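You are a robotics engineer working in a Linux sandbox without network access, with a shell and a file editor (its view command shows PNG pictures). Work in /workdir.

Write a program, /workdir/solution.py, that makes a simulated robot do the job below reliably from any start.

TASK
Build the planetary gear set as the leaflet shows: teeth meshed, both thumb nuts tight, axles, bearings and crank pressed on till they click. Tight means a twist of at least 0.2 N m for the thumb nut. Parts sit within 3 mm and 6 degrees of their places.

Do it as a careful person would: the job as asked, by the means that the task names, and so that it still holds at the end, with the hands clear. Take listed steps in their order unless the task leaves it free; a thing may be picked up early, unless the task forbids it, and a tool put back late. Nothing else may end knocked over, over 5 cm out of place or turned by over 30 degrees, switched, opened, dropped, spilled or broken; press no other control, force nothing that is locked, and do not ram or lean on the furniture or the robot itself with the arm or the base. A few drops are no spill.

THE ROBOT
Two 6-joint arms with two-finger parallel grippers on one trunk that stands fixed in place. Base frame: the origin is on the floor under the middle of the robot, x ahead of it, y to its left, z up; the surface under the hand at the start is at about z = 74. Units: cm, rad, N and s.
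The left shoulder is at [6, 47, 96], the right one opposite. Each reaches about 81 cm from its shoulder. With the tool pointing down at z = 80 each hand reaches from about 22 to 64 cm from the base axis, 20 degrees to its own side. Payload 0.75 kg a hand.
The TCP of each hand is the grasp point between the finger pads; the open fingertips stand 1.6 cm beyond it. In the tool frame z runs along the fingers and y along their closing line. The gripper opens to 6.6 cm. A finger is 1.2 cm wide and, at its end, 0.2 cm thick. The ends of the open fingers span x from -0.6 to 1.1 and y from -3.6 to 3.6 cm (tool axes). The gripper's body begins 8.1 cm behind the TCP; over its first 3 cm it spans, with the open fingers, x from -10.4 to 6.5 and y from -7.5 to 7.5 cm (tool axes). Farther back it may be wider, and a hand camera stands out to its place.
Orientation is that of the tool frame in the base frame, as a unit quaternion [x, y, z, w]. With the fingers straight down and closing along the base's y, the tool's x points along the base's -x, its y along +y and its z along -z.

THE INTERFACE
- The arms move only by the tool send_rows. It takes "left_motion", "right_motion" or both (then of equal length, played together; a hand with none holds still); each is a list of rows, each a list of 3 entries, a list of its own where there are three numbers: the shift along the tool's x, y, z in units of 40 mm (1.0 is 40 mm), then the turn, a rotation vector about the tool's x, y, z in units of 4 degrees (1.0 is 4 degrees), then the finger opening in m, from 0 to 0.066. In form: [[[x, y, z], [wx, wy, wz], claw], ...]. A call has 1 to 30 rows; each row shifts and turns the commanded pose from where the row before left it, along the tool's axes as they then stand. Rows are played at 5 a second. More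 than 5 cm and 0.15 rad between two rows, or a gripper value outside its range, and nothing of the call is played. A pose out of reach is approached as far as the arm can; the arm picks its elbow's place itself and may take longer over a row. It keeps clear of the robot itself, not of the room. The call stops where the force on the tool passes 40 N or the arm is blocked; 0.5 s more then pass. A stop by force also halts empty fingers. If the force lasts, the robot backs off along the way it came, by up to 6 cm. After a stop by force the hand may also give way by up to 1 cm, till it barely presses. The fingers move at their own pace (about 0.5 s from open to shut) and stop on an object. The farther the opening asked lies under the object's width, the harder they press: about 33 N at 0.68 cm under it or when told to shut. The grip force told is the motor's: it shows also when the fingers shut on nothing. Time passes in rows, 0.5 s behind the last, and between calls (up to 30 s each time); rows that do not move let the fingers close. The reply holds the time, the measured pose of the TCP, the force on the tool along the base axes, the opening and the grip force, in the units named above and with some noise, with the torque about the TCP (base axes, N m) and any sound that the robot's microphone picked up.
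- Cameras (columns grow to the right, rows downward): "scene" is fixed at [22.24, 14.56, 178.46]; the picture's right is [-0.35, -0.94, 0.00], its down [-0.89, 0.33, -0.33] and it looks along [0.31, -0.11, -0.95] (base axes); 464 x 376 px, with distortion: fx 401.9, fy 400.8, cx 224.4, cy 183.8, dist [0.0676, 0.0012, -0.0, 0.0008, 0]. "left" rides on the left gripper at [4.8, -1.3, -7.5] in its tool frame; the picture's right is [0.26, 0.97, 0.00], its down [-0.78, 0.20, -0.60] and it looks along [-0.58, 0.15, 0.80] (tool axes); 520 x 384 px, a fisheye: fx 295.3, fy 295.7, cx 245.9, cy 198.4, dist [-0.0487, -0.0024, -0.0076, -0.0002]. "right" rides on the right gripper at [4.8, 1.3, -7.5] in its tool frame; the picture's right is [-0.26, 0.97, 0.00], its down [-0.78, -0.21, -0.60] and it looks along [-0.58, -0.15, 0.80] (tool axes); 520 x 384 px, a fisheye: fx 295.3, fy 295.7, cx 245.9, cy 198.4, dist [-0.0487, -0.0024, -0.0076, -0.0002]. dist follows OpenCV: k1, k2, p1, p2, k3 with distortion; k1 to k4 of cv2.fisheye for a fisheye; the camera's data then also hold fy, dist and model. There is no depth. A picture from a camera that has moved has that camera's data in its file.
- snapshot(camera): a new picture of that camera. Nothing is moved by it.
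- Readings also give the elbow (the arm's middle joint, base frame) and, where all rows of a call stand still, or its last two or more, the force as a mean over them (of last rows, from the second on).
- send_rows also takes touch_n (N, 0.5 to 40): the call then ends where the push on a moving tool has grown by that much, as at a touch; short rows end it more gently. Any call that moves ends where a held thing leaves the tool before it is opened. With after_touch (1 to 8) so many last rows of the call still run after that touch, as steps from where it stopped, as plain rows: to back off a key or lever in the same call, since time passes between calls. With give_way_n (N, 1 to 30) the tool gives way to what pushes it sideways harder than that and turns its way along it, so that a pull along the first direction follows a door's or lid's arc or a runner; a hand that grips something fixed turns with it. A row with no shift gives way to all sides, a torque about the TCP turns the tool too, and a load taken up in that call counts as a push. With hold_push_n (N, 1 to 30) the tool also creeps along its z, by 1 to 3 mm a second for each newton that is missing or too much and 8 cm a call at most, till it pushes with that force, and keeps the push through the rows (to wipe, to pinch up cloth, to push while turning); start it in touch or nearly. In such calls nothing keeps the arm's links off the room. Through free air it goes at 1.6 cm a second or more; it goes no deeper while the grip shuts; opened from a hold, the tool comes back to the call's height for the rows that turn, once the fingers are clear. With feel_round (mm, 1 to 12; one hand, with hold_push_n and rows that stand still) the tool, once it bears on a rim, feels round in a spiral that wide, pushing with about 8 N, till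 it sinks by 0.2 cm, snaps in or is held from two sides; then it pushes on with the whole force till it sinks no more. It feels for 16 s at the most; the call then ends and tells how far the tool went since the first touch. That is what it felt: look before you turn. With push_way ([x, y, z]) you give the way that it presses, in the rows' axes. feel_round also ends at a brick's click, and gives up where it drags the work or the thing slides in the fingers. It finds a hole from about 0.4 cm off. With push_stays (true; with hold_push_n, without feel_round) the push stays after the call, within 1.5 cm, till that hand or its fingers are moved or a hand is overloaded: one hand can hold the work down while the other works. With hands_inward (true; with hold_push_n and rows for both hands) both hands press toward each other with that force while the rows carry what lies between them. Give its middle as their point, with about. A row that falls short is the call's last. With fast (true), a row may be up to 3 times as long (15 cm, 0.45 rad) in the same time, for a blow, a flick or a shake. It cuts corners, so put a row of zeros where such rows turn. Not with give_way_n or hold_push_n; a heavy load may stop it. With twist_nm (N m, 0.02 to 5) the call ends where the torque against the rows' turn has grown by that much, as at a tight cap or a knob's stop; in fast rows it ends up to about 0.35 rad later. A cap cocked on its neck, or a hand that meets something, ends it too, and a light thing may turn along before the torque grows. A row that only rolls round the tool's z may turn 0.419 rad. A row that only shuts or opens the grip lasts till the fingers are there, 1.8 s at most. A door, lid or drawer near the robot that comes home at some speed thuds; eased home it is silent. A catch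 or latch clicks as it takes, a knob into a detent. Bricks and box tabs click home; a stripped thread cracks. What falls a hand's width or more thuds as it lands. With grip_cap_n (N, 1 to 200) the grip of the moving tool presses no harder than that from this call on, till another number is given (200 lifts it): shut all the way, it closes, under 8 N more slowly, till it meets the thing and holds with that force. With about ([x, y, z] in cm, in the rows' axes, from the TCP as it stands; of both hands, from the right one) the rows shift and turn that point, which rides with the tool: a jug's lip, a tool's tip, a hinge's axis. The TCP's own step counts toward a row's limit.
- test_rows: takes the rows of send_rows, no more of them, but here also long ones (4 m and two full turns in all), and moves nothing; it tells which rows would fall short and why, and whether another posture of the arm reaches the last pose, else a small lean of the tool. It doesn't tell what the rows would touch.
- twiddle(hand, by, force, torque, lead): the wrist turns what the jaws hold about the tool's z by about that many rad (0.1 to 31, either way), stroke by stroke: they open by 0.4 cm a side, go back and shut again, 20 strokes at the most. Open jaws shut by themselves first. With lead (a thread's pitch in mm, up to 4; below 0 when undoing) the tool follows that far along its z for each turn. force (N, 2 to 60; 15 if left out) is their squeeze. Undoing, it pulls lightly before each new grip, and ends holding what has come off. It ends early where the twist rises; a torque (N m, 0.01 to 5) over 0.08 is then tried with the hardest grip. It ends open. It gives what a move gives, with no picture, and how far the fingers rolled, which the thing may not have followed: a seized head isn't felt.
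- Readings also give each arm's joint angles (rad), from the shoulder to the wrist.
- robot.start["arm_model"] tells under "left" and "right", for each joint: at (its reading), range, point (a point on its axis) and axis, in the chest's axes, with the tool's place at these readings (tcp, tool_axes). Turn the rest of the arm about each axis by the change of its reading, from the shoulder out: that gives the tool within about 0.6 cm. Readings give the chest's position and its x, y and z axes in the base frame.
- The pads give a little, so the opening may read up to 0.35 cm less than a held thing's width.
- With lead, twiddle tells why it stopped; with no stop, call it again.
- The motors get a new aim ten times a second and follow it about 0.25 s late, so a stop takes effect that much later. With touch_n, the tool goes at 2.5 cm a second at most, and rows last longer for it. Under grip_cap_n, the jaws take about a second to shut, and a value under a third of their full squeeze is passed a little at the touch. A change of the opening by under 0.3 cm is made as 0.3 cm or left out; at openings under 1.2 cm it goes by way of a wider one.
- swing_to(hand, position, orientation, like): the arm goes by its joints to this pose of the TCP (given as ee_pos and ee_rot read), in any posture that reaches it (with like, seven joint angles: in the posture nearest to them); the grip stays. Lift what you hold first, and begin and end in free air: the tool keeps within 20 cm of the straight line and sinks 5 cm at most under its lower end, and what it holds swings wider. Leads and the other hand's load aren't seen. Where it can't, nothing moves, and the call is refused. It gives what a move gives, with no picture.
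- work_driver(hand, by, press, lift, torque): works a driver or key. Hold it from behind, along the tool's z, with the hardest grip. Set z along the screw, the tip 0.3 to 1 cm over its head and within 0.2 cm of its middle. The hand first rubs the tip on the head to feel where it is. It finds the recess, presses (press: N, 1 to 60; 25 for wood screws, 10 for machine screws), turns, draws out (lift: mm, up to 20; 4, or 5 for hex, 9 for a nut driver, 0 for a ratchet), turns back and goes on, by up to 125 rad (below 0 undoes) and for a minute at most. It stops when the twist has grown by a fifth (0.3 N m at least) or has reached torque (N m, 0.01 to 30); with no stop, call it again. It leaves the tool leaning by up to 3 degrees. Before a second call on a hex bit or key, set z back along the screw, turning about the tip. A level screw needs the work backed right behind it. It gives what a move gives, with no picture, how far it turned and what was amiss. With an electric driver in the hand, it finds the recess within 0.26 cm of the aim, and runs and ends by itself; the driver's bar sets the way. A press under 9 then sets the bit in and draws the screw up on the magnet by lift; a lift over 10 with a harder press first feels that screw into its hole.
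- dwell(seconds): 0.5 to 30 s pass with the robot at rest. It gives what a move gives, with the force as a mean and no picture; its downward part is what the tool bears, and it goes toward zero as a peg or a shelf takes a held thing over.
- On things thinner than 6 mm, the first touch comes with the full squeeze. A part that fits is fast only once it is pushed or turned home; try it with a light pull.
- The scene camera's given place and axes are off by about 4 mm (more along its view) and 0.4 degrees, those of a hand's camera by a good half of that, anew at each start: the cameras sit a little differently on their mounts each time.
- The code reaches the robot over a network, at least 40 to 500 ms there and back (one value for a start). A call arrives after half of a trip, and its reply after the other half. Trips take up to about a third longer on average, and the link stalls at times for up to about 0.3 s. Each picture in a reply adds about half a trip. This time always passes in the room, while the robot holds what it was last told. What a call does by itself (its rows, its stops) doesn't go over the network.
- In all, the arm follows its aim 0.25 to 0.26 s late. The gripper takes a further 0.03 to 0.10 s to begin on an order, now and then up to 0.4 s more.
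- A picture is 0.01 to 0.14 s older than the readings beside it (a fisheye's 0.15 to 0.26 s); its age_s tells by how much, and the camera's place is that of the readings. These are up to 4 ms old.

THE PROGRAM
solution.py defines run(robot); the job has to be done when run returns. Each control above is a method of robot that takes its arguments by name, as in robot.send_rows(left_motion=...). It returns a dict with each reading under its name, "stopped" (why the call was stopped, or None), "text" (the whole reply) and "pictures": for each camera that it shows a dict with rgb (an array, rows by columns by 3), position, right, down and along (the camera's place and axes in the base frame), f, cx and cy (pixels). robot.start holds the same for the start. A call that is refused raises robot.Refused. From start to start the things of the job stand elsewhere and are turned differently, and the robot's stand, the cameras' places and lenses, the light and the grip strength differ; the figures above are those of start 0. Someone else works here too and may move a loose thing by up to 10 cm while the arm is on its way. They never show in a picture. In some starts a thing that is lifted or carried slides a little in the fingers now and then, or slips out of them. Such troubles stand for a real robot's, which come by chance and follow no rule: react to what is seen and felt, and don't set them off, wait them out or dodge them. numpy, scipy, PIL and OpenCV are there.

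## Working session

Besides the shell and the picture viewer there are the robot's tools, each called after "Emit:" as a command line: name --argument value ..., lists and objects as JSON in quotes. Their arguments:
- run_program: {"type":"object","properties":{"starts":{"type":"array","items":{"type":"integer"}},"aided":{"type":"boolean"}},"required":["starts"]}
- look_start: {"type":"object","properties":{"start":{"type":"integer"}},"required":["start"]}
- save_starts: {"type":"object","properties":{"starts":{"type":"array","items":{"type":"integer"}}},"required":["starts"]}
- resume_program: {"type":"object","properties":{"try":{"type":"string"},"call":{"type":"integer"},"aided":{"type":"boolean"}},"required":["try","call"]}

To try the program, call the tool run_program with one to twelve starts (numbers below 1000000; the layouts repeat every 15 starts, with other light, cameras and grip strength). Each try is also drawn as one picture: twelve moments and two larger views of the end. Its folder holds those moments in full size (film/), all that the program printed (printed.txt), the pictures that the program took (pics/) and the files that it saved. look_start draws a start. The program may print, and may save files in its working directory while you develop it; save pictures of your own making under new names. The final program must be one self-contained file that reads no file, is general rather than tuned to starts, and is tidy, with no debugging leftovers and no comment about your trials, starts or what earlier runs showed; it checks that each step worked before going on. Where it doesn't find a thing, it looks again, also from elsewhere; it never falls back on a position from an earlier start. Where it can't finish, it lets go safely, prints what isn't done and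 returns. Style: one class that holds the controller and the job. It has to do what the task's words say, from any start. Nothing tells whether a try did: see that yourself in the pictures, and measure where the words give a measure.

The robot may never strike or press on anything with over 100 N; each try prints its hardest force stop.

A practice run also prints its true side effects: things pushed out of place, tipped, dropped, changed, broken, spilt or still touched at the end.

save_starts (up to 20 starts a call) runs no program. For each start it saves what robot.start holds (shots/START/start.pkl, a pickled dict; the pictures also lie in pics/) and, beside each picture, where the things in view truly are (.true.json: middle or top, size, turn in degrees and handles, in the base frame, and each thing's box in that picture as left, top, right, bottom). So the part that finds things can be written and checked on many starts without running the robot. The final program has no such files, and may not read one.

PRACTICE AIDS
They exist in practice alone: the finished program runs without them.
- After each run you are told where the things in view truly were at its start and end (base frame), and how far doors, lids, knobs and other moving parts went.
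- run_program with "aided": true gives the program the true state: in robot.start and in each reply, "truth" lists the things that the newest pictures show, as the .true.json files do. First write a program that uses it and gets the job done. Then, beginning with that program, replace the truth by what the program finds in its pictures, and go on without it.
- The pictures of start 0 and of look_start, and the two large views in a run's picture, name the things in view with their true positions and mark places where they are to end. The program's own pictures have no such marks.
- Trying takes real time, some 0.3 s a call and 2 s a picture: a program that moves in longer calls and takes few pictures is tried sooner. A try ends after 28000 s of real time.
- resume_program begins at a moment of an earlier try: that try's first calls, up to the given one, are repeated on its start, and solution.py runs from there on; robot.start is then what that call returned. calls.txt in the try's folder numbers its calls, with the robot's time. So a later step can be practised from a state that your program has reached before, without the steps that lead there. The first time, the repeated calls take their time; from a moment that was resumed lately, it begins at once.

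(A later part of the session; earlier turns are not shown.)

View /workdir/v/a.png

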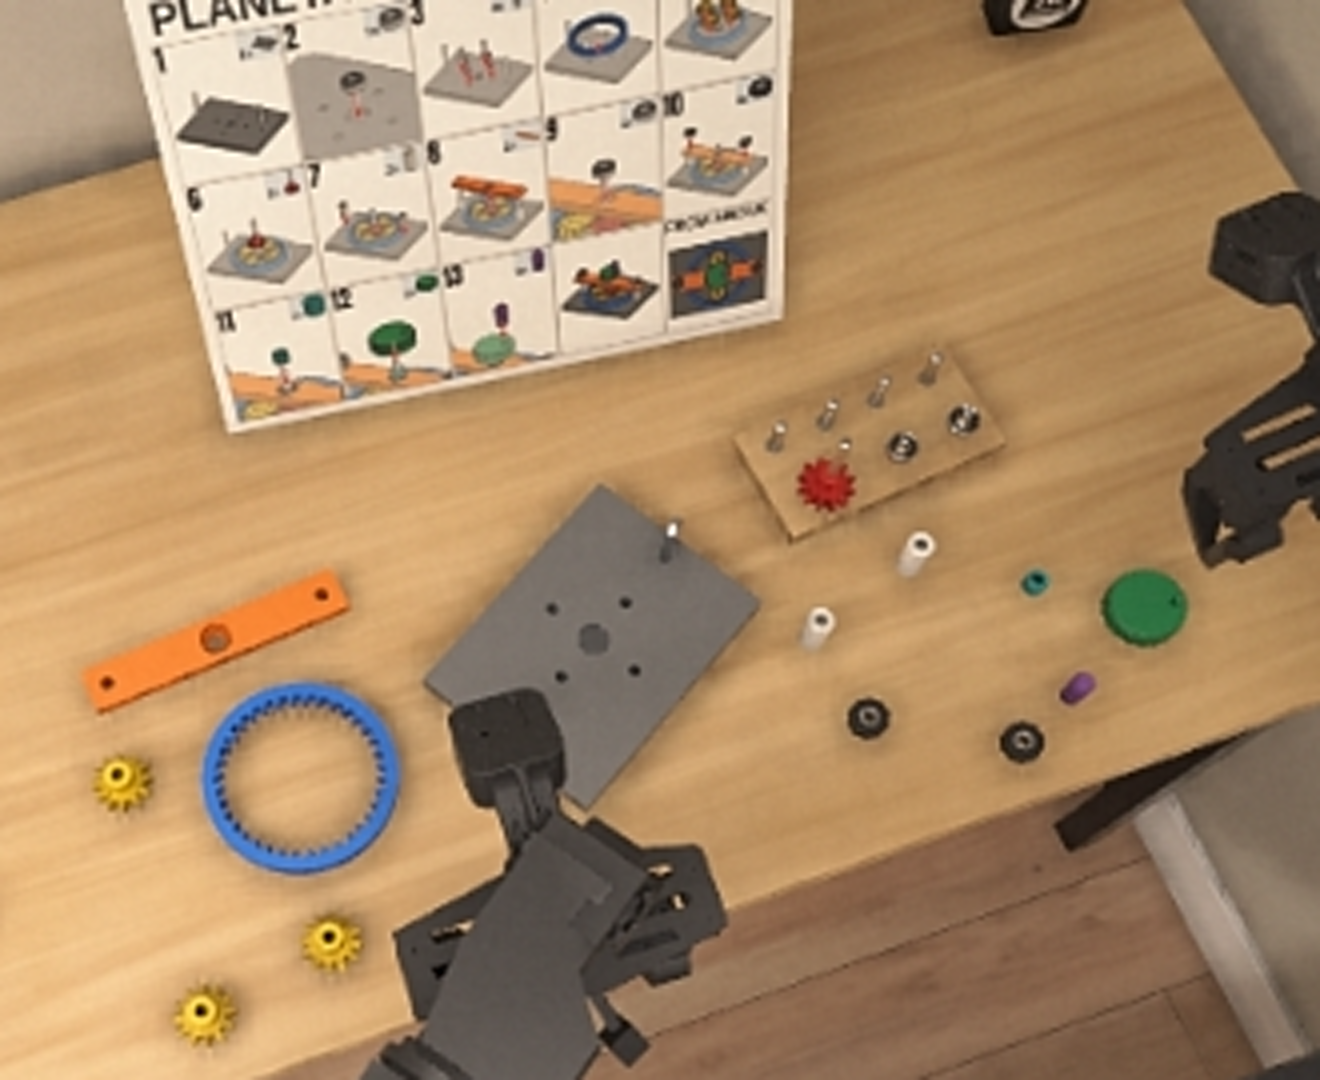

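View /workdir/v/b.png

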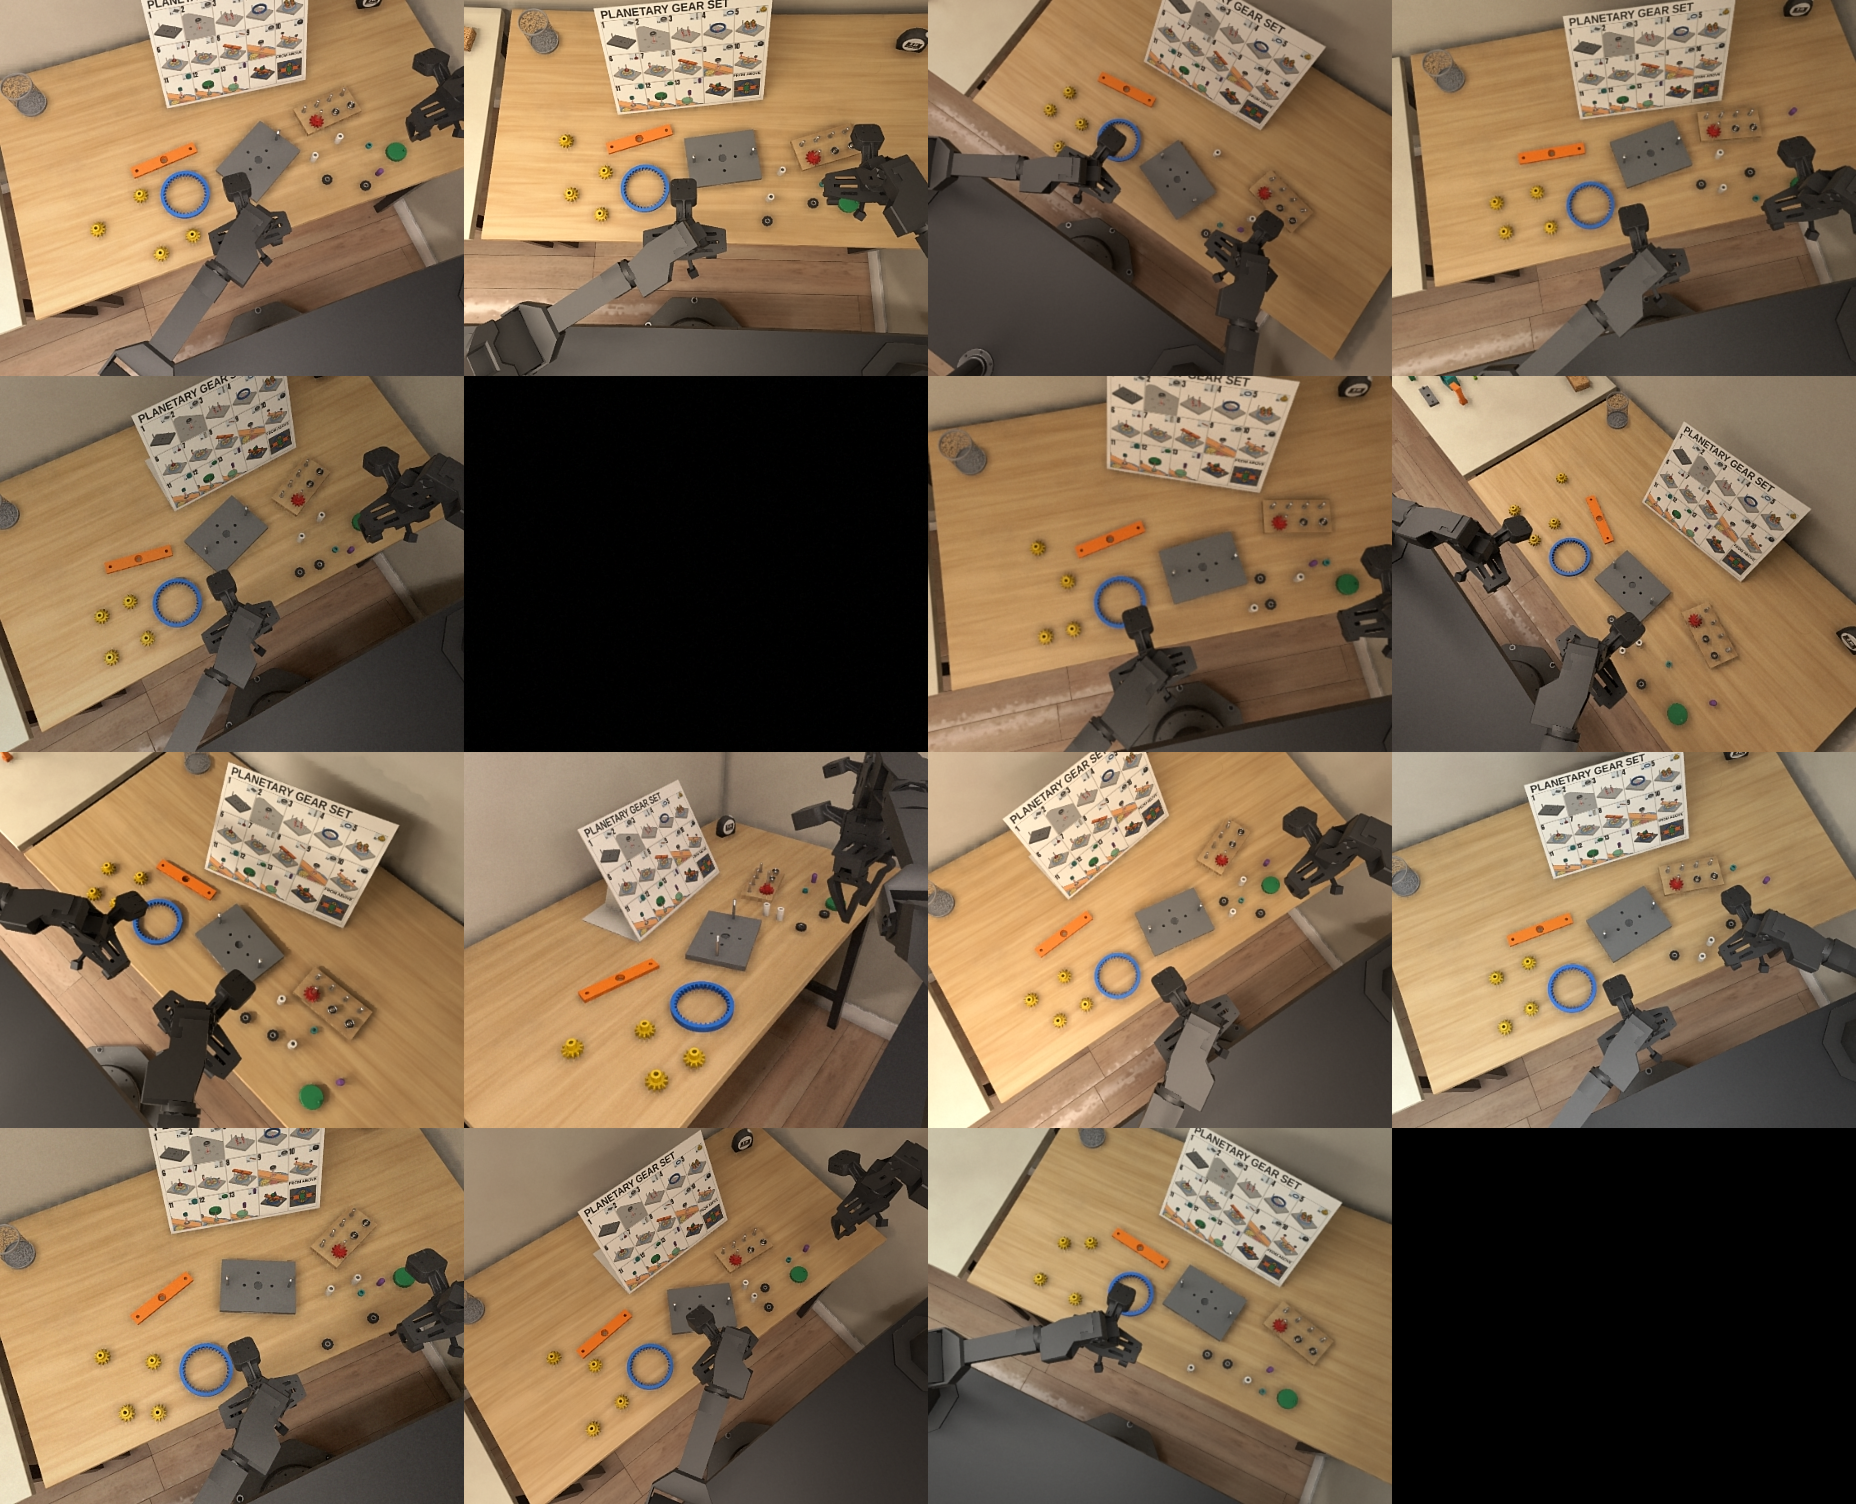

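```bash
cd /workdir && python3 - <<'E'
import json,pickle,numpy as np
for i in range(15):
    s=pickle.load(open(f'shots/{i}/start.pkl','rb'))
    th={}
    for c in ['scene','left','right']:
        for t in json.load(open(f'shots/{i}/pics/000_{c}.true.json'))['things']:
            th[(t['name'],tuple(t['centre']))]=t
    print('==',i,s['left_ee_pos'],s['right_ee_pos'],s['chest position'],s['arm_model']['left']['point'][1],s['arm_model']['right']['point'][1],s['pictures']['scene']['position'],[ (round(p['rgb'].mean()),p['f']) for p in s['pictures'].values()])
    print('   '+'; '.join(f"{k[0].split()[-1] if 'gear' not in k[0].split()[-1] else k[0].split()[0]} {k[1][0]},{k[1][1]},{k[1][2]}"+(f" y{t['yaw']:.0f}" if k[0] in('gear set base','bridge bar','sun gear') else '') for k,t in th.items()))
allt={}
for i in range(15):
    for c in ['scene','left','right']:
        for t in json.load(open(f'shots/{i}/pics/000_{c}.true.json'))['things']:
            allt.setdefault(t['name'],set()).add((tuple(t['size']),tuple(t['foot_top_z'])))
for k,v in allt.items(): print(k,v)
E
```

```text
== 0 [34.81, 4.86, 96.55] [43.83, -38.26, 102.17] [0.01, -0.01, 95.98] [6.0, 47.0, 0.0] [6.0, -47.0, 0.0] [ 22.24  14.56 178.46] [(132, 401.9), (151, 295.3), (136, 295.3)]
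   base 58.7,-8.9,77.9 y-60; planet 44.9,14.8,75.3; planet 43.2,23.9,75.3; planet 60.1,24.6,75.3; planet 54.9,37.5,75.3; ring 56.4,13.2,74.7; sun 64.1,-28.7,78.5 y-84; bar 67.9,15.6,74.5 y-85; sleeve 54.2,-23.7,75.7; sleeve 57.1,-32.4,75.7; collar 52.6,-39.9,74.5; axle 68.5,-26.7,76.3; axle 68.9,-30.9,76.3; axle 69.3,-35.1,76.3; axle 69.8,-39.2,76.3; bearing 64.7,-34.6,76.5
== 1 [35.06, 3.11, 100.51] [45.91, -31.05, 99.96] [-0.0, 0.01, 95.99] [6.0, 47.0, 0.0] [6.0, -47.0, 0.0] [ 27.23   1.6  184.09] [(128, 410.7), (144, 295.3), (153, 295.3)]
   base 61.7,-6.9,77.9 y-81; planet 45.5,25.8,75.3; planet 50.9,34.3,75.3; planet 57.3,25.4,75.3; planet 66.2,37.0,75.3; ring 53.0,14.3,74.7; sun 62.2,-31.6,78.5 y-72; bar 67.3,16.5,74.5 y-71; sleeve 50.7,-19.6,75.7; sleeve 58.2,-22.9,75.7; collar 55.1,-34.2,74.5; axle 66.1,-28.7,76.3; axle 67.4,-32.7,76.3; axle 68.7,-36.7,76.3; axle 70.0,-40.7,76.3; bearing 64.1,-37.3,76.5
== 2 [35.14, 1.98, 99.08] [38.33, -34.51, 99.55] [-0.01, -0.02, 95.99] [6.0, 47.0, 0.0] [6.0, -47.0, 0.0] [ 33.7  -16.95 183.71] [(93, 364.7), (123, 295.3), (130, 295.3)]
   base 50.0,-13.8,77.9 y-110; planet 37.4,21.2,75.3; planet 45.0,30.6,75.3; planet 47.0,20.1,75.3; planet 52.9,29.1,75.3; ring 49.7,7.8,74.7; sun 61.5,-37.0,78.5 y-102; bar 64.1,15.4,74.5 y-81; sleeve 63.4,-18.9,75.7; sleeve 52.9,-38.1,75.7; collar 46.3,-31.9,74.5; axle 66.3,-36.5,76.3; axle 65.4,-40.6,76.3; axle 64.6,-44.7,76.3; axle 63.8,-48.8,76.3; bearing 60.3,-42.9,76.5
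== 3 [28.28, 5.52, 104.29] [33.76, -24.6, 106.25] [0.02, -0.01, 95.99] [6.0, 47.0, 0.0] [6.0, -47.0, 0.0] [ 26.21  11.15 183.91] [(109, 406.2), (107, 295.3), (117, 295.3)]
   base 61.7,-6.6,77.9 y-82; planet 47.1,25.0,75.3; planet 48.4,37.0,75.3; planet 57.6,26.9,75.3; planet 57.0,38.3,75.3; ring 50.8,13.2,74.7; sun 64.1,-25.6,78.5 y-98; bar 68.0,20.9,74.5 y-92; sleeve 57.1,-25.2,75.7; sleeve 47.3,-23.2,75.7; collar 42.8,-31.8,74.5; axle 68.9,-24.8,76.3; axle 68.3,-28.9,76.3; axle 67.7,-33.1,76.3; axle 67.2,-37.2,76.3; bearing 63.3,-31.6,76.5
== 4 [34.86, 5.01, 96.55] [38.77, -29.22, 107.26] [0.01, 0.0, 96.01] [6.0, 47.0, 0.0] [6.0, -47.0, 0.0] [ 28.34  11.86 182.2 ] [(100, 398.9), (129, 295.3), (152, 295.3)]
   base 62.6,-7.3,77.9 y-72; planet 46.7,24.9,75.3; planet 46.6,35.0,75.3; planet 57.9,24.9,75.3; planet 57.8,33.1,75.3; ring 51.6,13.7,74.7; sun 62.0,-30.4,78.5 y-65; bar 67.8,17.8,74.5 y-101; sleeve 51.8,-25.3,75.7; sleeve 54.5,-33.5,75.7; collar 44.5,-32.4,74.5; axle 65.6,-27.1,76.3; axle 67.3,-30.9,76.3; axle 69.1,-34.7,76.3; axle 70.9,-38.6,76.3; bearing 64.6,-35.9,76.5
== 5 [28.65, 3.06, 104.49] [39.77, -34.99, 106.89] [-0.01, 0.02, 96.01] [6.0, 47.0, 0.0] [6.0, -47.0, 0.0] [ 23.77  -9.   182.77] [(0, 383.6), (0, 295.3), (1, 295.3)]
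   base 57.0,-7.3,77.9 y-86; planet 48.6,26.4,75.3; planet 46.9,35.1,75.3; planet 59.2,24.9,75.3; planet 60.8,33.6,75.3; ring 52.0,12.2,74.7; sun 62.9,-34.4,78.5 y-75; bar 65.1,15.4,74.5 y-88; sleeve 45.7,-15.0,75.7; sleeve 57.4,-24.8,75.7; collar 48.1,-37.0,74.5; axle 66.9,-31.8,76.3; axle 68.0,-35.8,76.3; axle 69.1,-39.9,76.3; axle 70.2,-44.0,76.3; bearing 64.4,-40.2,76.5
== 6 [34.29, 8.08, 96.57] [35.59, -30.65, 103.97] [0.0, -0.0, 95.99] [6.0, 47.0, 0.0] [6.0, -47.0, 0.0] [ 37.92   7.66 181.42] [(108, 417.5), (104, 295.3), (119, 295.3)]
   base 56.0,-9.3,77.9 y-85; planet 47.0,26.0,75.3; planet 46.5,33.0,75.3; planet 59.3,25.6,75.3; planet 69.6,31.9,75.3; ring 51.4,13.3,74.7; sun 63.6,-31.4,78.5 y-101; bar 68.3,12.9,74.5 y-78; sleeve 43.2,-19.3,75.7; sleeve 48.5,-32.5,75.7; collar 51.1,-40.9,74.5; axle 68.4,-30.8,76.3; axle 67.6,-35.0,76.3; axle 66.8,-39.1,76.3; axle 66.0,-43.2,76.3; bearing 62.4,-37.3,76.5
== 7 [28.42, 4.9, 105.0] [33.19, -25.34, 107.35] [0.0, -0.0, 96.02] [6.0, 47.0, 0.0] [6.0, -47.0, 0.0] [ 32.95 -32.81 179.66] [(113, 351.5), (112, 295.3), (134, 295.3)]
   base 59.0,-9.5,77.9 y-85; planet 43.9,22.9,75.3; planet 45.0,36.5,75.3; planet 52.7,24.0,75.3; planet 65.1,37.3,75.3; ring 49.5,10.9,74.7; sun 66.4,-29.6,78.5 y-106; bar 65.6,16.1,74.5 y-107; sleeve 49.0,-24.3,75.7; sleeve 43.9,-23.1,75.7; collar 52.1,-34.1,74.5; axle 71.3,-29.4,76.3; axle 70.1,-33.5,76.3; axle 69.0,-37.5,76.3; axle 67.9,-41.6,76.3; bearing 64.8,-35.4,76.5
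== 8 [34.84, 4.77, 96.55] [35.28, -22.34, 104.53] [0.0, 0.0, 96.02] [6.0, 47.0, 0.0] [6.0, -47.0, 0.0] [ 30.89 -32.32 176.83] [(121, 412.2), (115, 295.3), (112, 295.3)]
   base 61.8,-7.3,77.9 y-96; planet 46.9,25.1,75.3; planet 44.5,31.9,75.3; planet 56.9,26.7,75.3; planet 52.4,35.6,75.3; ring 51.3,13.2,74.7; sun 64.9,-29.4,78.5 y-87; bar 65.7,17.5,74.5 y-79; sleeve 58.5,-25.0,75.7; sleeve 52.3,-34.0,75.7; collar 58.9,-35.5,74.5; axle 69.5,-27.6,76.3; axle 69.7,-31.8,76.3; axle 69.9,-36.0,76.3; axle 70.1,-40.2,76.3; bearing 65.2,-35.3,76.5
== 9 [28.31, 5.56, 104.69] [40.81, -30.57, 101.07] [-0.01, 0.0, 95.99] [6.0, 47.0, 0.0] [6.0, -47.0, 0.0] [ 13.41  65.85 140.63] [(122, 434.4), (131, 295.3), (125, 295.3)]
   base 60.4,-7.6,77.9 y-70; planet 44.4,25.5,75.3; planet 46.7,33.3,75.3; planet 56.0,26.3,75.3; planet 63.5,37.9,75.3; ring 51.3,14.1,74.7; sun 63.5,-32.7,78.5 y-73; bar 70.5,18.9,74.5 y-105; sleeve 54.7,-24.7,75.7; sleeve 58.7,-24.3,75.7; collar 55.7,-41.6,74.5; axle 67.5,-30.0,76.3; axle 68.7,-34.0,76.3; axle 69.9,-38.0,76.3; axle 71.1,-42.0,76.3; bearing 65.3,-38.5,76.5
== 10 [28.08, 6.48, 106.09] [39.91, -30.7, 106.38] [0.01, 0.01, 95.98] [6.0, 47.0, 0.0] [6.0, -47.0, 0.0] [ 33.    12.75 180.08] [(135, 363.2), (150, 295.3), (140, 295.3)]
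   base 54.4,-9.2,77.9 y-99; planet 48.1,25.4,75.3; planet 48.4,33.8,75.3; planet 58.3,26.5,75.3; planet 57.7,37.6,75.3; ring 50.1,13.7,74.7; sun 62.5,-32.1,78.5 y-68; bar 69.4,20.2,74.5 y-85; sleeve 47.1,-24.8,75.7; sleeve 53.5,-33.3,75.7; collar 48.9,-29.9,74.5; axle 66.2,-28.9,76.3; axle 67.8,-32.8,76.3; axle 69.4,-36.7,76.3; axle 71.0,-40.6,76.3; bearing 64.8,-37.6,76.5
== 11 [28.22, 6.13, 105.24] [34.61, -23.34, 106.67] [-0.0, 0.0, 96.0] [6.0, 47.0, 0.0] [6.0, -47.0, 0.0] [ 20.39  13.69 214.33] [(131, 513.1), (130, 295.3), (141, 295.3)]
   base 59.9,-7.8,77.9 y-81; planet 48.6,26.3,75.3; planet 46.8,34.3,75.3; planet 60.8,22.3,75.3; planet 60.4,31.9,75.3; ring 49.3,14.0,74.7; sun 65.0,-25.0,78.5 y-103; bar 68.6,15.9,74.5 y-92; sleeve 42.6,-21.9,75.7; sleeve 45.8,-26.2,75.7; collar 63.4,-42.7,74.5; axle 69.8,-24.5,76.3; axle 68.9,-28.6,76.3; axle 68.0,-32.7,76.3; axle 67.0,-36.8,76.3; bearing 63.7,-30.8,76.5
== 12 [34.26, 8.17, 96.56] [33.46, -25.04, 104.76] [0.01, -0.01, 96.02] [6.0, 47.0, 0.0] [6.0, -47.0, 0.0] [ 28.72  16.27 181.77] [(124, 433.3), (114, 295.3), (131, 295.3)]
   base 62.9,-8.4,77.9 y-116; planet 43.3,27.4,75.3; planet 46.5,34.4,75.3; planet 55.5,24.1,75.3; planet 61.9,35.3,75.3; ring 48.3,12.9,74.7; sun 62.8,-32.2,78.5 y-67; bar 70.5,15.8,74.5 y-73; sleeve 54.0,-24.7,75.7; sleeve 53.9,-32.4,75.7; collar 50.4,-32.2,74.5; axle 66.5,-29.0,76.3; axle 68.1,-32.9,76.3; axle 69.7,-36.8,76.3; axle 71.3,-40.7,76.3; bearing 65.1,-37.7,76.5
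== 13 [35.11, 1.81, 96.5] [41.33, -39.54, 108.01] [-0.0, -0.01, 96.0] [6.0, 47.0, 0.0] [6.0, -47.0, 0.0] [ 23.59  20.15 180.9 ] [(104, 372.9), (115, 295.3), (125, 295.3)]
   base 55.8,-9.5,77.9 y-120; planet 47.3,25.4,75.3; planet 46.0,35.3,75.3; planet 60.5,25.7,75.3; planet 69.7,33.8,75.3; ring 50.6,13.4,74.7; sun 62.0,-28.1,78.5 y-94; bar 67.1,18.2,74.5 y-83; sleeve 53.5,-24.9,75.7; sleeve 48.5,-24.2,75.7; collar 52.1,-42.3,74.5; axle 66.6,-26.9,76.3; axle 66.4,-31.1,76.3; axle 66.1,-35.3,76.3; axle 65.9,-39.5,76.3; bearing 61.6,-34.1,76.5
== 14 [34.83, 5.55, 102.7] [21.63, -68.37, 99.1] [0.0, -0.02, 96.01] [6.0, 47.0, 0.0] [6.0, -47.0, 0.0] [ 23.78 -11.23 196.08] [(117, 439.5), (120, 295.3), (138, 295.3)]
   base 62.1,-8.7,77.9 y-99; planet 47.0,25.5,75.3; planet 48.0,37.6,75.3; planet 64.5,29.5,75.3; planet 61.1,36.7,75.3; ring 55.3,11.7,74.7; sun 64.5,-30.5,78.5 y-107; bar 69.4,15.5,74.5 y-99; sleeve 42.8,-12.9,75.7; sleeve 46.4,-28.0,75.7; collar 45.7,-33.1,74.5; axle 69.4,-30.3,76.3; axle 68.1,-34.4,76.3; axle 66.9,-38.4,76.3; axle 65.7,-42.4,76.3; bearing 62.8,-36.2,76.5
gear set base {((19.6, 14.4, 7.8), (74.0, 81.8))}
planet gear {((4.1, 4.1, 2.6), (74.0, 76.6))}
ring gear {((13.2, 13.2, 1.4), (74.0, 75.4))}
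sun gear {((4.0, 4.0, 7.4), (74.8, 82.2))}
bridge bar {((18.8, 3.2, 1.0), (74.0, 75.0))}
spacer sleeve {((1.8, 1.8, 3.4), (74.0, 77.4))}
shaft collar {((1.6, 1.6, 1.1), (74.0, 75.1))}
planet axle {((1.3, 1.3, 4.2), (74.2, 78.4))}
ball bearing {((2.2, 2.2, 0.7), (76.2, 76.9))}
```

Emit:
look_start --start 5

```text
t: 0.0
left_ee_pos: [28.65, 3.06, 104.49]
left_ee_rot: [0.002, 1.0, 0.007, -0.004]
left_force: [-0.3, 0.8, 0.1]
left_ft_torque: [0.02, 0.05, 0.0]
left_gripper_width: 6.6
left_grip_force: 0.0
left_joint angles: [1.094, 0.531, 0.0, 0.853, 0.002, 1.775, 1.089]
left_elbow: [15.31, 29.01, 118.89]
right_ee_pos: [39.77, -34.99, 106.89]
right_ee_rot: [-0.001, 1.0, -0.003, -0.006]
right_force: [-0.7, 0.3, -0.2]
right_ft_torque: [-0.02, 0.01, 0.0]
right_gripper_width: 6.6
right_grip_force: 0.0
right_joint angles: [0.342, 0.005, 0.0, 1.536, 0.0, 1.614, 0.339]
right_elbow: [11.79, -44.91, 126.0]
chest position: [-0.01, 0.02, 96.01]
chest axes: [[1.0, 0.0, 0.0], [0.0, 1.0, 0.0], [0.0, 0.0, 1.0]]
pictures: runs/002_start5/pics/000_scene.png, runs/002_start5/pics/000_right.png, runs/002_start5/pics/000_left.png
```

View /workdir/runs/002_start5/pics/000_scene.png

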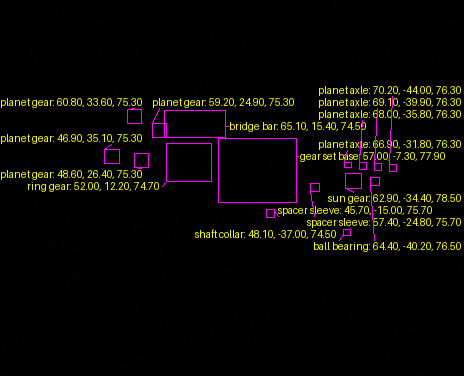

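```bash
cd /workdir && ls -R runs | head -30; python3 - <<'E'
import cv2, numpy as np
for c in ['scene','left','right']:
    im=cv2.imread(f'/workdir/shots/5/pics/000_{c}.png'); print(im.max(),im.mean(),im.std())
ims=[cv2.imread(f'/workdir/shots/{i}/pics/000_right.png') for i in [1,2,3,4,6,7,8,9,10]]
cv2.imwrite('/workdir/v/b.png',np.vstack([np.hstack(ims[r*3:r*3+3]) for r in range(3)]))
E
```

```text
runs:
002_start5

runs/002_start5:
pics

runs/002_start5/pics:
000_left.json
000_left.png
000_right.json
000_right.png
000_scene.json
000_scene.png
6 0.48223893372462706 0.765290670184089
7 0.5085486778846153 0.7994286970628598
5 0.324085202991453 0.5569108882025651
```

View /workdir/v/b.png

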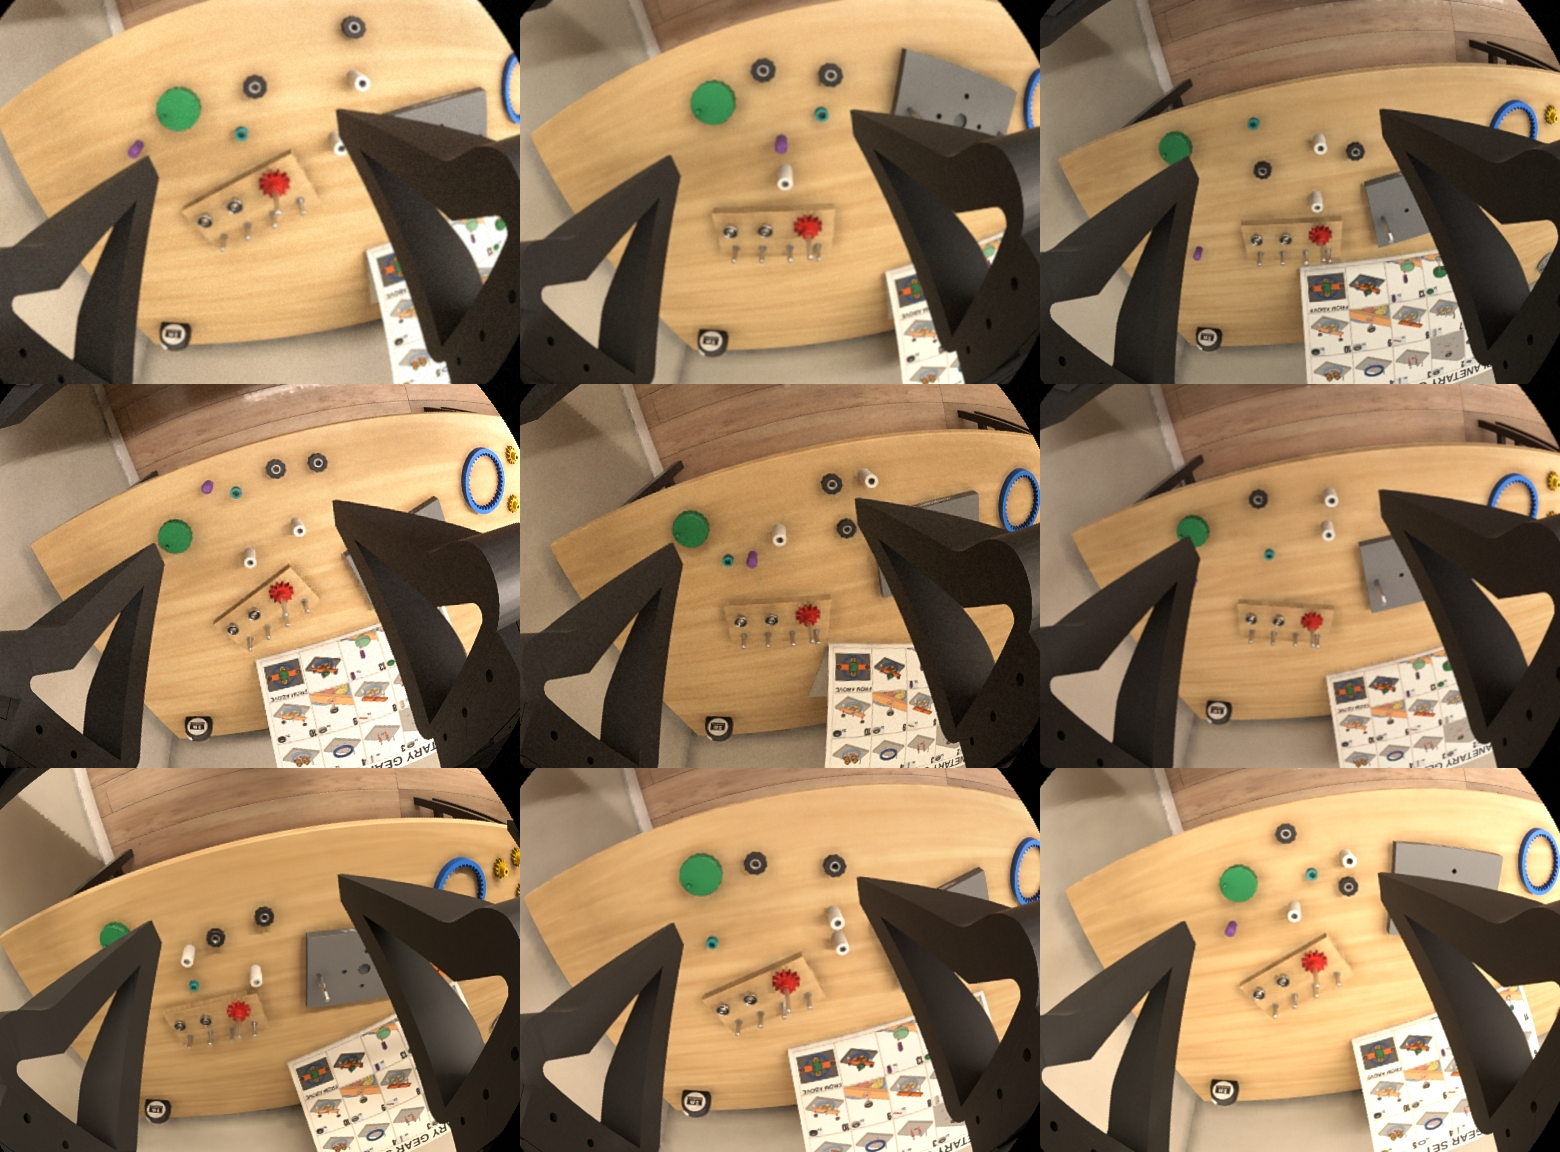

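```bash
cd /workdir && cat > geo.py <<'E'
import numpy as np, cv2
def ray(p,uv):
    uv=np.asarray(uv,float).reshape(-1,1,2)
    K=np.array([[p['f'],0,p['cx']],[0,p['fy'],p['cy']],[0,0,1]])
    d=np.asarray(p['dist'],float)
    n=(cv2.fisheye.undistortPoints(uv,K,d) if p['model']=='fisheye' else cv2.undistortPoints(uv,K,d)).reshape(-1,2)
    R=np.array([p['right'],p['down'],p['along']]).T
    return np.c_[n,np.ones(len(n))]@R.T
def onz(p,uv,z):
    r=ray(p,uv); o=np.asarray(p['position'])
    return o+r*((z-o[2])/r[:,2])[:,None]
E
python3 - <<'E'
import pickle,numpy as np,sys
sys.path.insert(0,'/workdir')
from geo import *
np.set_printoptions(precision=1,suppress=True)
s=pickle.load(open('/workdir/shots/0/start.pkl','rb'));p=s['pictures']['scene']
print('leaflet',onz(p,[(167.5,107.5),(305.7,79.5)],74))
print('table front',onz(p,[(36,316),(200,258),(440,177)],74))
s=pickle.load(open('/workdir/shots/1/start.pkl','rb'));p=s['pictures']['scene']
print('leaflet',onz(p,[(153,114),(299,100)],74))
print('table front',onz(p,[(12,237),(180,241),(400,247)],74))
s=pickle.load(open('/workdir/shots/2/start.pkl','rb'));p=s['pictures']['scene']
print('table front',onz(p,[(45,86),(408,358)],74))
print('leaflet',onz(p,[(216,62),(332,128)],74))
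E
```

```text
leaflet [[ 84.1   9.5  74. ]
 [ 78.6 -32.3  74. ]]
table front [[ 40.   56.7  74. ]
 [ 39.2  15.   74. ]
 [ 37.6 -53.4  74. ]]
leaflet [[ 75.3  22.9  74. ]
 [ 80.3 -19.2  74. ]]
table front [[ 39.5  57.7  74. ]
 [ 38.9  13.6  74. ]
 [ 38.4 -44.3  74. ]]
table front [[ 37.4  53.8  74. ]
 [ 35.2 -78.7  74. ]]
leaflet [[ 74.9  16.   74. ]
 [ 78.4 -25.4  74. ]]
```

```bash
cd /workdir && cat > solution.py <<'E'
import numpy as np, pickle, time, os, sys
from scipy.spatial.transform import Rotation as Rot
DOWN=np.array([[-1,0,0],[0,1,0],[0,0,-1.]])
def ori(yaw,tilt):
    return Rot.from_euler('z',yaw,degrees=True).as_matrix()@Rot.from_euler('y',-tilt,degrees=True).as_matrix()@DOWN
def run(robot):
    print(os.getcwd(), os.listdir('.'), os.path.exists('/workdir/geo.py'), dir(robot))
    log=[]
    def rec(name,r):
        log.append((name,r)); print(name, r['stopped'], r['t'], r.get('right_ee_pos'), list(r.get('pictures',{})), time.time())
        return r
    def swing(h,p,R):
        try: rec('swing',robot.swing_to(hand=h,position=list(map(float,p)),orientation=Rot.from_matrix(R).as_quat().tolist()))
        except robot.Refused as e: print('refused',e)
    def snap(c):
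        r=robot.snapshot(camera=c); log.append(('snap',r)); print('snap',r.keys(), r['text'][:300])
    r=rec('rows',robot.send_rows(left_motion=[[[0,0.5,-0.25],[0,0,0],0.066]]*15))
    print(r['text'])
    snap('scene')
    for p,yaw,tilt in [([62,-12,98],0,35),([66,-24,96],-5,35),([66,-12,92],-5,30),([66,-2,92],5,30),([68,-24,104],-5,35),([68,-12,104],-5,35),([68,-2,104],0,35)]:
        swing('right',p,ori(yaw,tilt))
        r=robot.dwell(seconds=0.5)
        snap('right')
    print(robot.test_rows(right_motion=[[[0,0,5],[0,0,0],0.066]])['text'])
    pickle.dump(log,open('log.pkl','wb'))
E
```

```text
(no output)
```

Emit:
run_program --starts '[0]' --aided true

```text
start 0: the program ran to its end; ended at 20 s after 24 calls; force stops 0; side effects: none; picture: runs/003_start0/film.png
truly, at the start (base frame, cm): gear set base middle [58.7, -8.9, 77.9], turned -60.0 degrees; planet gear middle [44.9, 14.8, 75.3], turned -82.0 degrees; planet gear middle [43.2, 23.9, 75.3], turned -72.0 degrees; planet gear middle [60.1, 24.6, 75.3], turned -102.0 degrees; planet gear middle [54.9, 37.5, 75.3], turned -48.0 degrees; ring gear middle [56.4, 13.2, 74.7], turned -96.0 degrees; sun gear middle [64.1, -28.7, 78.5], turned -84.0 degrees; bridge bar middle [67.9, 15.6, 74.5], turned -85.0 degrees; spacer sleeve middle [54.2, -23.7, 75.7], turned -95.0 degrees; spacer sleeve middle [57.1, -32.4, 75.7], turned -118.0 degrees; shaft collar middle [52.6, -39.9, 74.5], turned -119.0 degrees; planet axle middle [68.5, -26.7, 76.3], turned -84.0 degrees; planet axle middle [68.9, -30.9, 76.3], turned -84.0 degrees; planet axle middle [69.3, -35.1, 76.3], turned -84.0 degrees; planet axle middle [69.8, -39.2, 76.3], turned -84.0 degrees; ball bearing middle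 [64.7, -34.6, 76.5], turned -84.0 degrees
truly, at the end (base frame, cm): gear set base middle [58.7, -8.9, 77.9], turned -60.0 degrees; planet gear middle [44.9, 14.8, 75.3], turned -82.0 degrees; planet gear middle [43.2, 23.9, 75.3], turned -72.0 degrees; planet gear middle [60.1, 24.6, 75.3], turned -102.0 degrees; planet gear middle [54.9, 37.5, 75.3], turned -48.0 degrees; ring gear middle [56.4, 13.2, 74.7], turned -96.0 degrees; sun gear middle [64.1, -28.7, 78.5], turned -84.0 degrees; bridge bar middle [67.9, 15.6, 74.5], turned -85.0 degrees; spacer sleeve middle [54.2, -23.7, 75.7], turned -95.0 degrees; spacer sleeve middle [57.1, -32.4, 75.7], turned -118.0 degrees; shaft collar middle [52.6, -39.9, 74.5], turned -119.0 degrees; planet axle middle [68.5, -26.7, 76.3], turned -84.0 degrees; planet axle middle [68.9, -30.9, 76.3], turned -84.0 degrees; planet axle middle [69.3, -35.1, 76.3], turned -84.0 degrees; planet axle middle [69.8, -39.2, 76.3], turned -84.0 degrees; ball bearing middle [64.7, -34.6, 76.5], turned -84.0 degrees
/workdir/runs/003_start0 ['.link', 'solution.py', 'printed.txt', 'pics'] True ['Refused', '__class__', '__delattr__', '__dict__', '__dir__', '__doc__', '__eq__', '__firstlineno__', '__format__', '__ge__', '__getattr__', '__getattribute__', '__getstate__', '__gt__', '__hash__', '__init__', '__init_subclass__', '__le__', '__lt__', '__module__', '__ne__', '__new__', '__reduce__', '__reduce_ex__', '__repr__', '__setattr__', '__sizeof__', '__static_attributes__', '__str__', '__subclasshook__', '__weakref__', '_answer', '_n', 'start']
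rows None 3.6 [43.85, -38.24, 102.19] [] 1798459523.585132
t: 3.6
left_ee_pos: [35.16, 34.82, 111.31]
left_ee_rot: [0.003, 1.0, 0.003, -0.014]
left_force: [2.3, -0.9, -1.7]
left_ft_torque: [-0.02, -0.11, 0.02]
left_gripper_width: 6.59
left_grip_force: 0.1
left_joint angles: [0.391, -0.112, 0.0, 1.522, 0.007, 1.761, 0.387]
left_elbow: [8.41, 46.01, 126.5]
right_ee_pos: [43.85, -38.24, 102.19]
right_ee_rot: [0.0, 1.0, -0.003, -0.006]
right_force: [-0.3, -0.6, -0.5]
right_ft_torque: [0.06, 0.01, -0.01]
right_gripper_width: 6.59
right_grip_force: 0.1
right_joint angles: [0.229, 0.112, 0.0, 1.559, -0.002, 1.485, 0.229]
right_elbow: [15.0, -44.9, 125.1]
left joints allow a turn about the tool's z of: [3.316, -2.618]
chest position: [0.01, -0.01, 95.98]
chest axes: [[1.0, 0.0, 0.0], [0.0, 1.0, 0.0], [0.0, 0.0, 1.0]]
snap dict_keys(['stopped', 'text', 'taken', 'truth', 'pictures']) taken
swing None 6.1 [61.69, -12.02, 96.79] [] 1798459525.1296408
snap dict_keys(['stopped', 'text', 'taken', 'truth', 'pictures']) taken
swing None 9.0 [66.06, -24.51, 93.36] [] 1798459527.1203153
snap dict_keys(['stopped', 'text', 'taken', 'truth', 'pictures']) taken
refused it found no way there; nothing moved
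snap dict_keys(['stopped', 'text', 'taken', 'truth', 'pictures']) taken
refused it found no way there; nothing moved
snap dict_keys(['stopped', 'text', 'taken', 'truth', 'pictures']) taken
refused it found no way there; nothing moved
snap dict_keys(['stopped', 'text', 'taken', 'truth', 'pictures']) taken
refused it found no way there; nothing moved
snap dict_keys(['stopped', 'text', 'taken', 'truth', 'pictures']) taken
refused it found no way there; nothing moved
snap dict_keys(['stopped', 'text', 'taken', 'truth', 'pictures']) taken
right hand would fall short: row 1 (row 1: joint 2 at its end (1 is at the shoulder); short by 7.7 cm and 0.0 rad; no clear posture reaches the last pose from here)
```

```bash
cd /workdir && ls runs/003_start0 runs/003_start0/pics; cat runs/003_start0/calls.txt | cut -c1-200 | head; python3 - <<'E'
import cv2,glob,numpy as np
fs=sorted(glob.glob('/workdir/runs/003_start0/pics/*right.png'))
print(fs)
ims=[cv2.resize(cv2.rotate(cv2.imread(f),cv2.ROTATE_180),None,fx=2,fy=2,interpolation=cv2.INTER_CUBIC) for f in fs[1:3]]
cv2.imwrite('/workdir/v/b.png',np.hstack(ims))
E
```

```text
runs/003_start0:
calls.txt
film
film.png
log.pkl
pics
printed.txt
solution.py

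runs/003_start0/pics:
000_left.json
000_left.png
000_right.json
000_right.png
000_scene.json
000_scene.png
002_scene.json
002_scene.png
005_right.json
005_right.png
009_right.json
009_right.png
012_right.json
012_right.png
015_right.json
015_right.png
019_right.json
019_right.png
022_right.json
022_right.png
026_right.json
026_right.png
1 3.6 s send_rows
2 3.9 s snapshot
3 6.1 s swing_to
4 7.3 s dwell
5 7.6 s snapshot
6 9.0 s swing_to
7 10.2 s dwell
8 10.5 s snapshot
9 12.1 s dwell
10 12.4 s snapshot
['/workdir/runs/003_start0/pics/000_right.png', '/workdir/runs/003_start0/pics/005_right.png', '/workdir/runs/003_start0/pics/009_right.png', '/workdir/runs/003_start0/pics/012_right.png', '/workdir/runs/003_start0/pics/015_right.png', '/workdir/runs/003_start0/pics/019_right.png', '/workdir/runs/003_start0/pics/022_right.png', '/workdir/runs/003_start0/pics/026_right.png']
```

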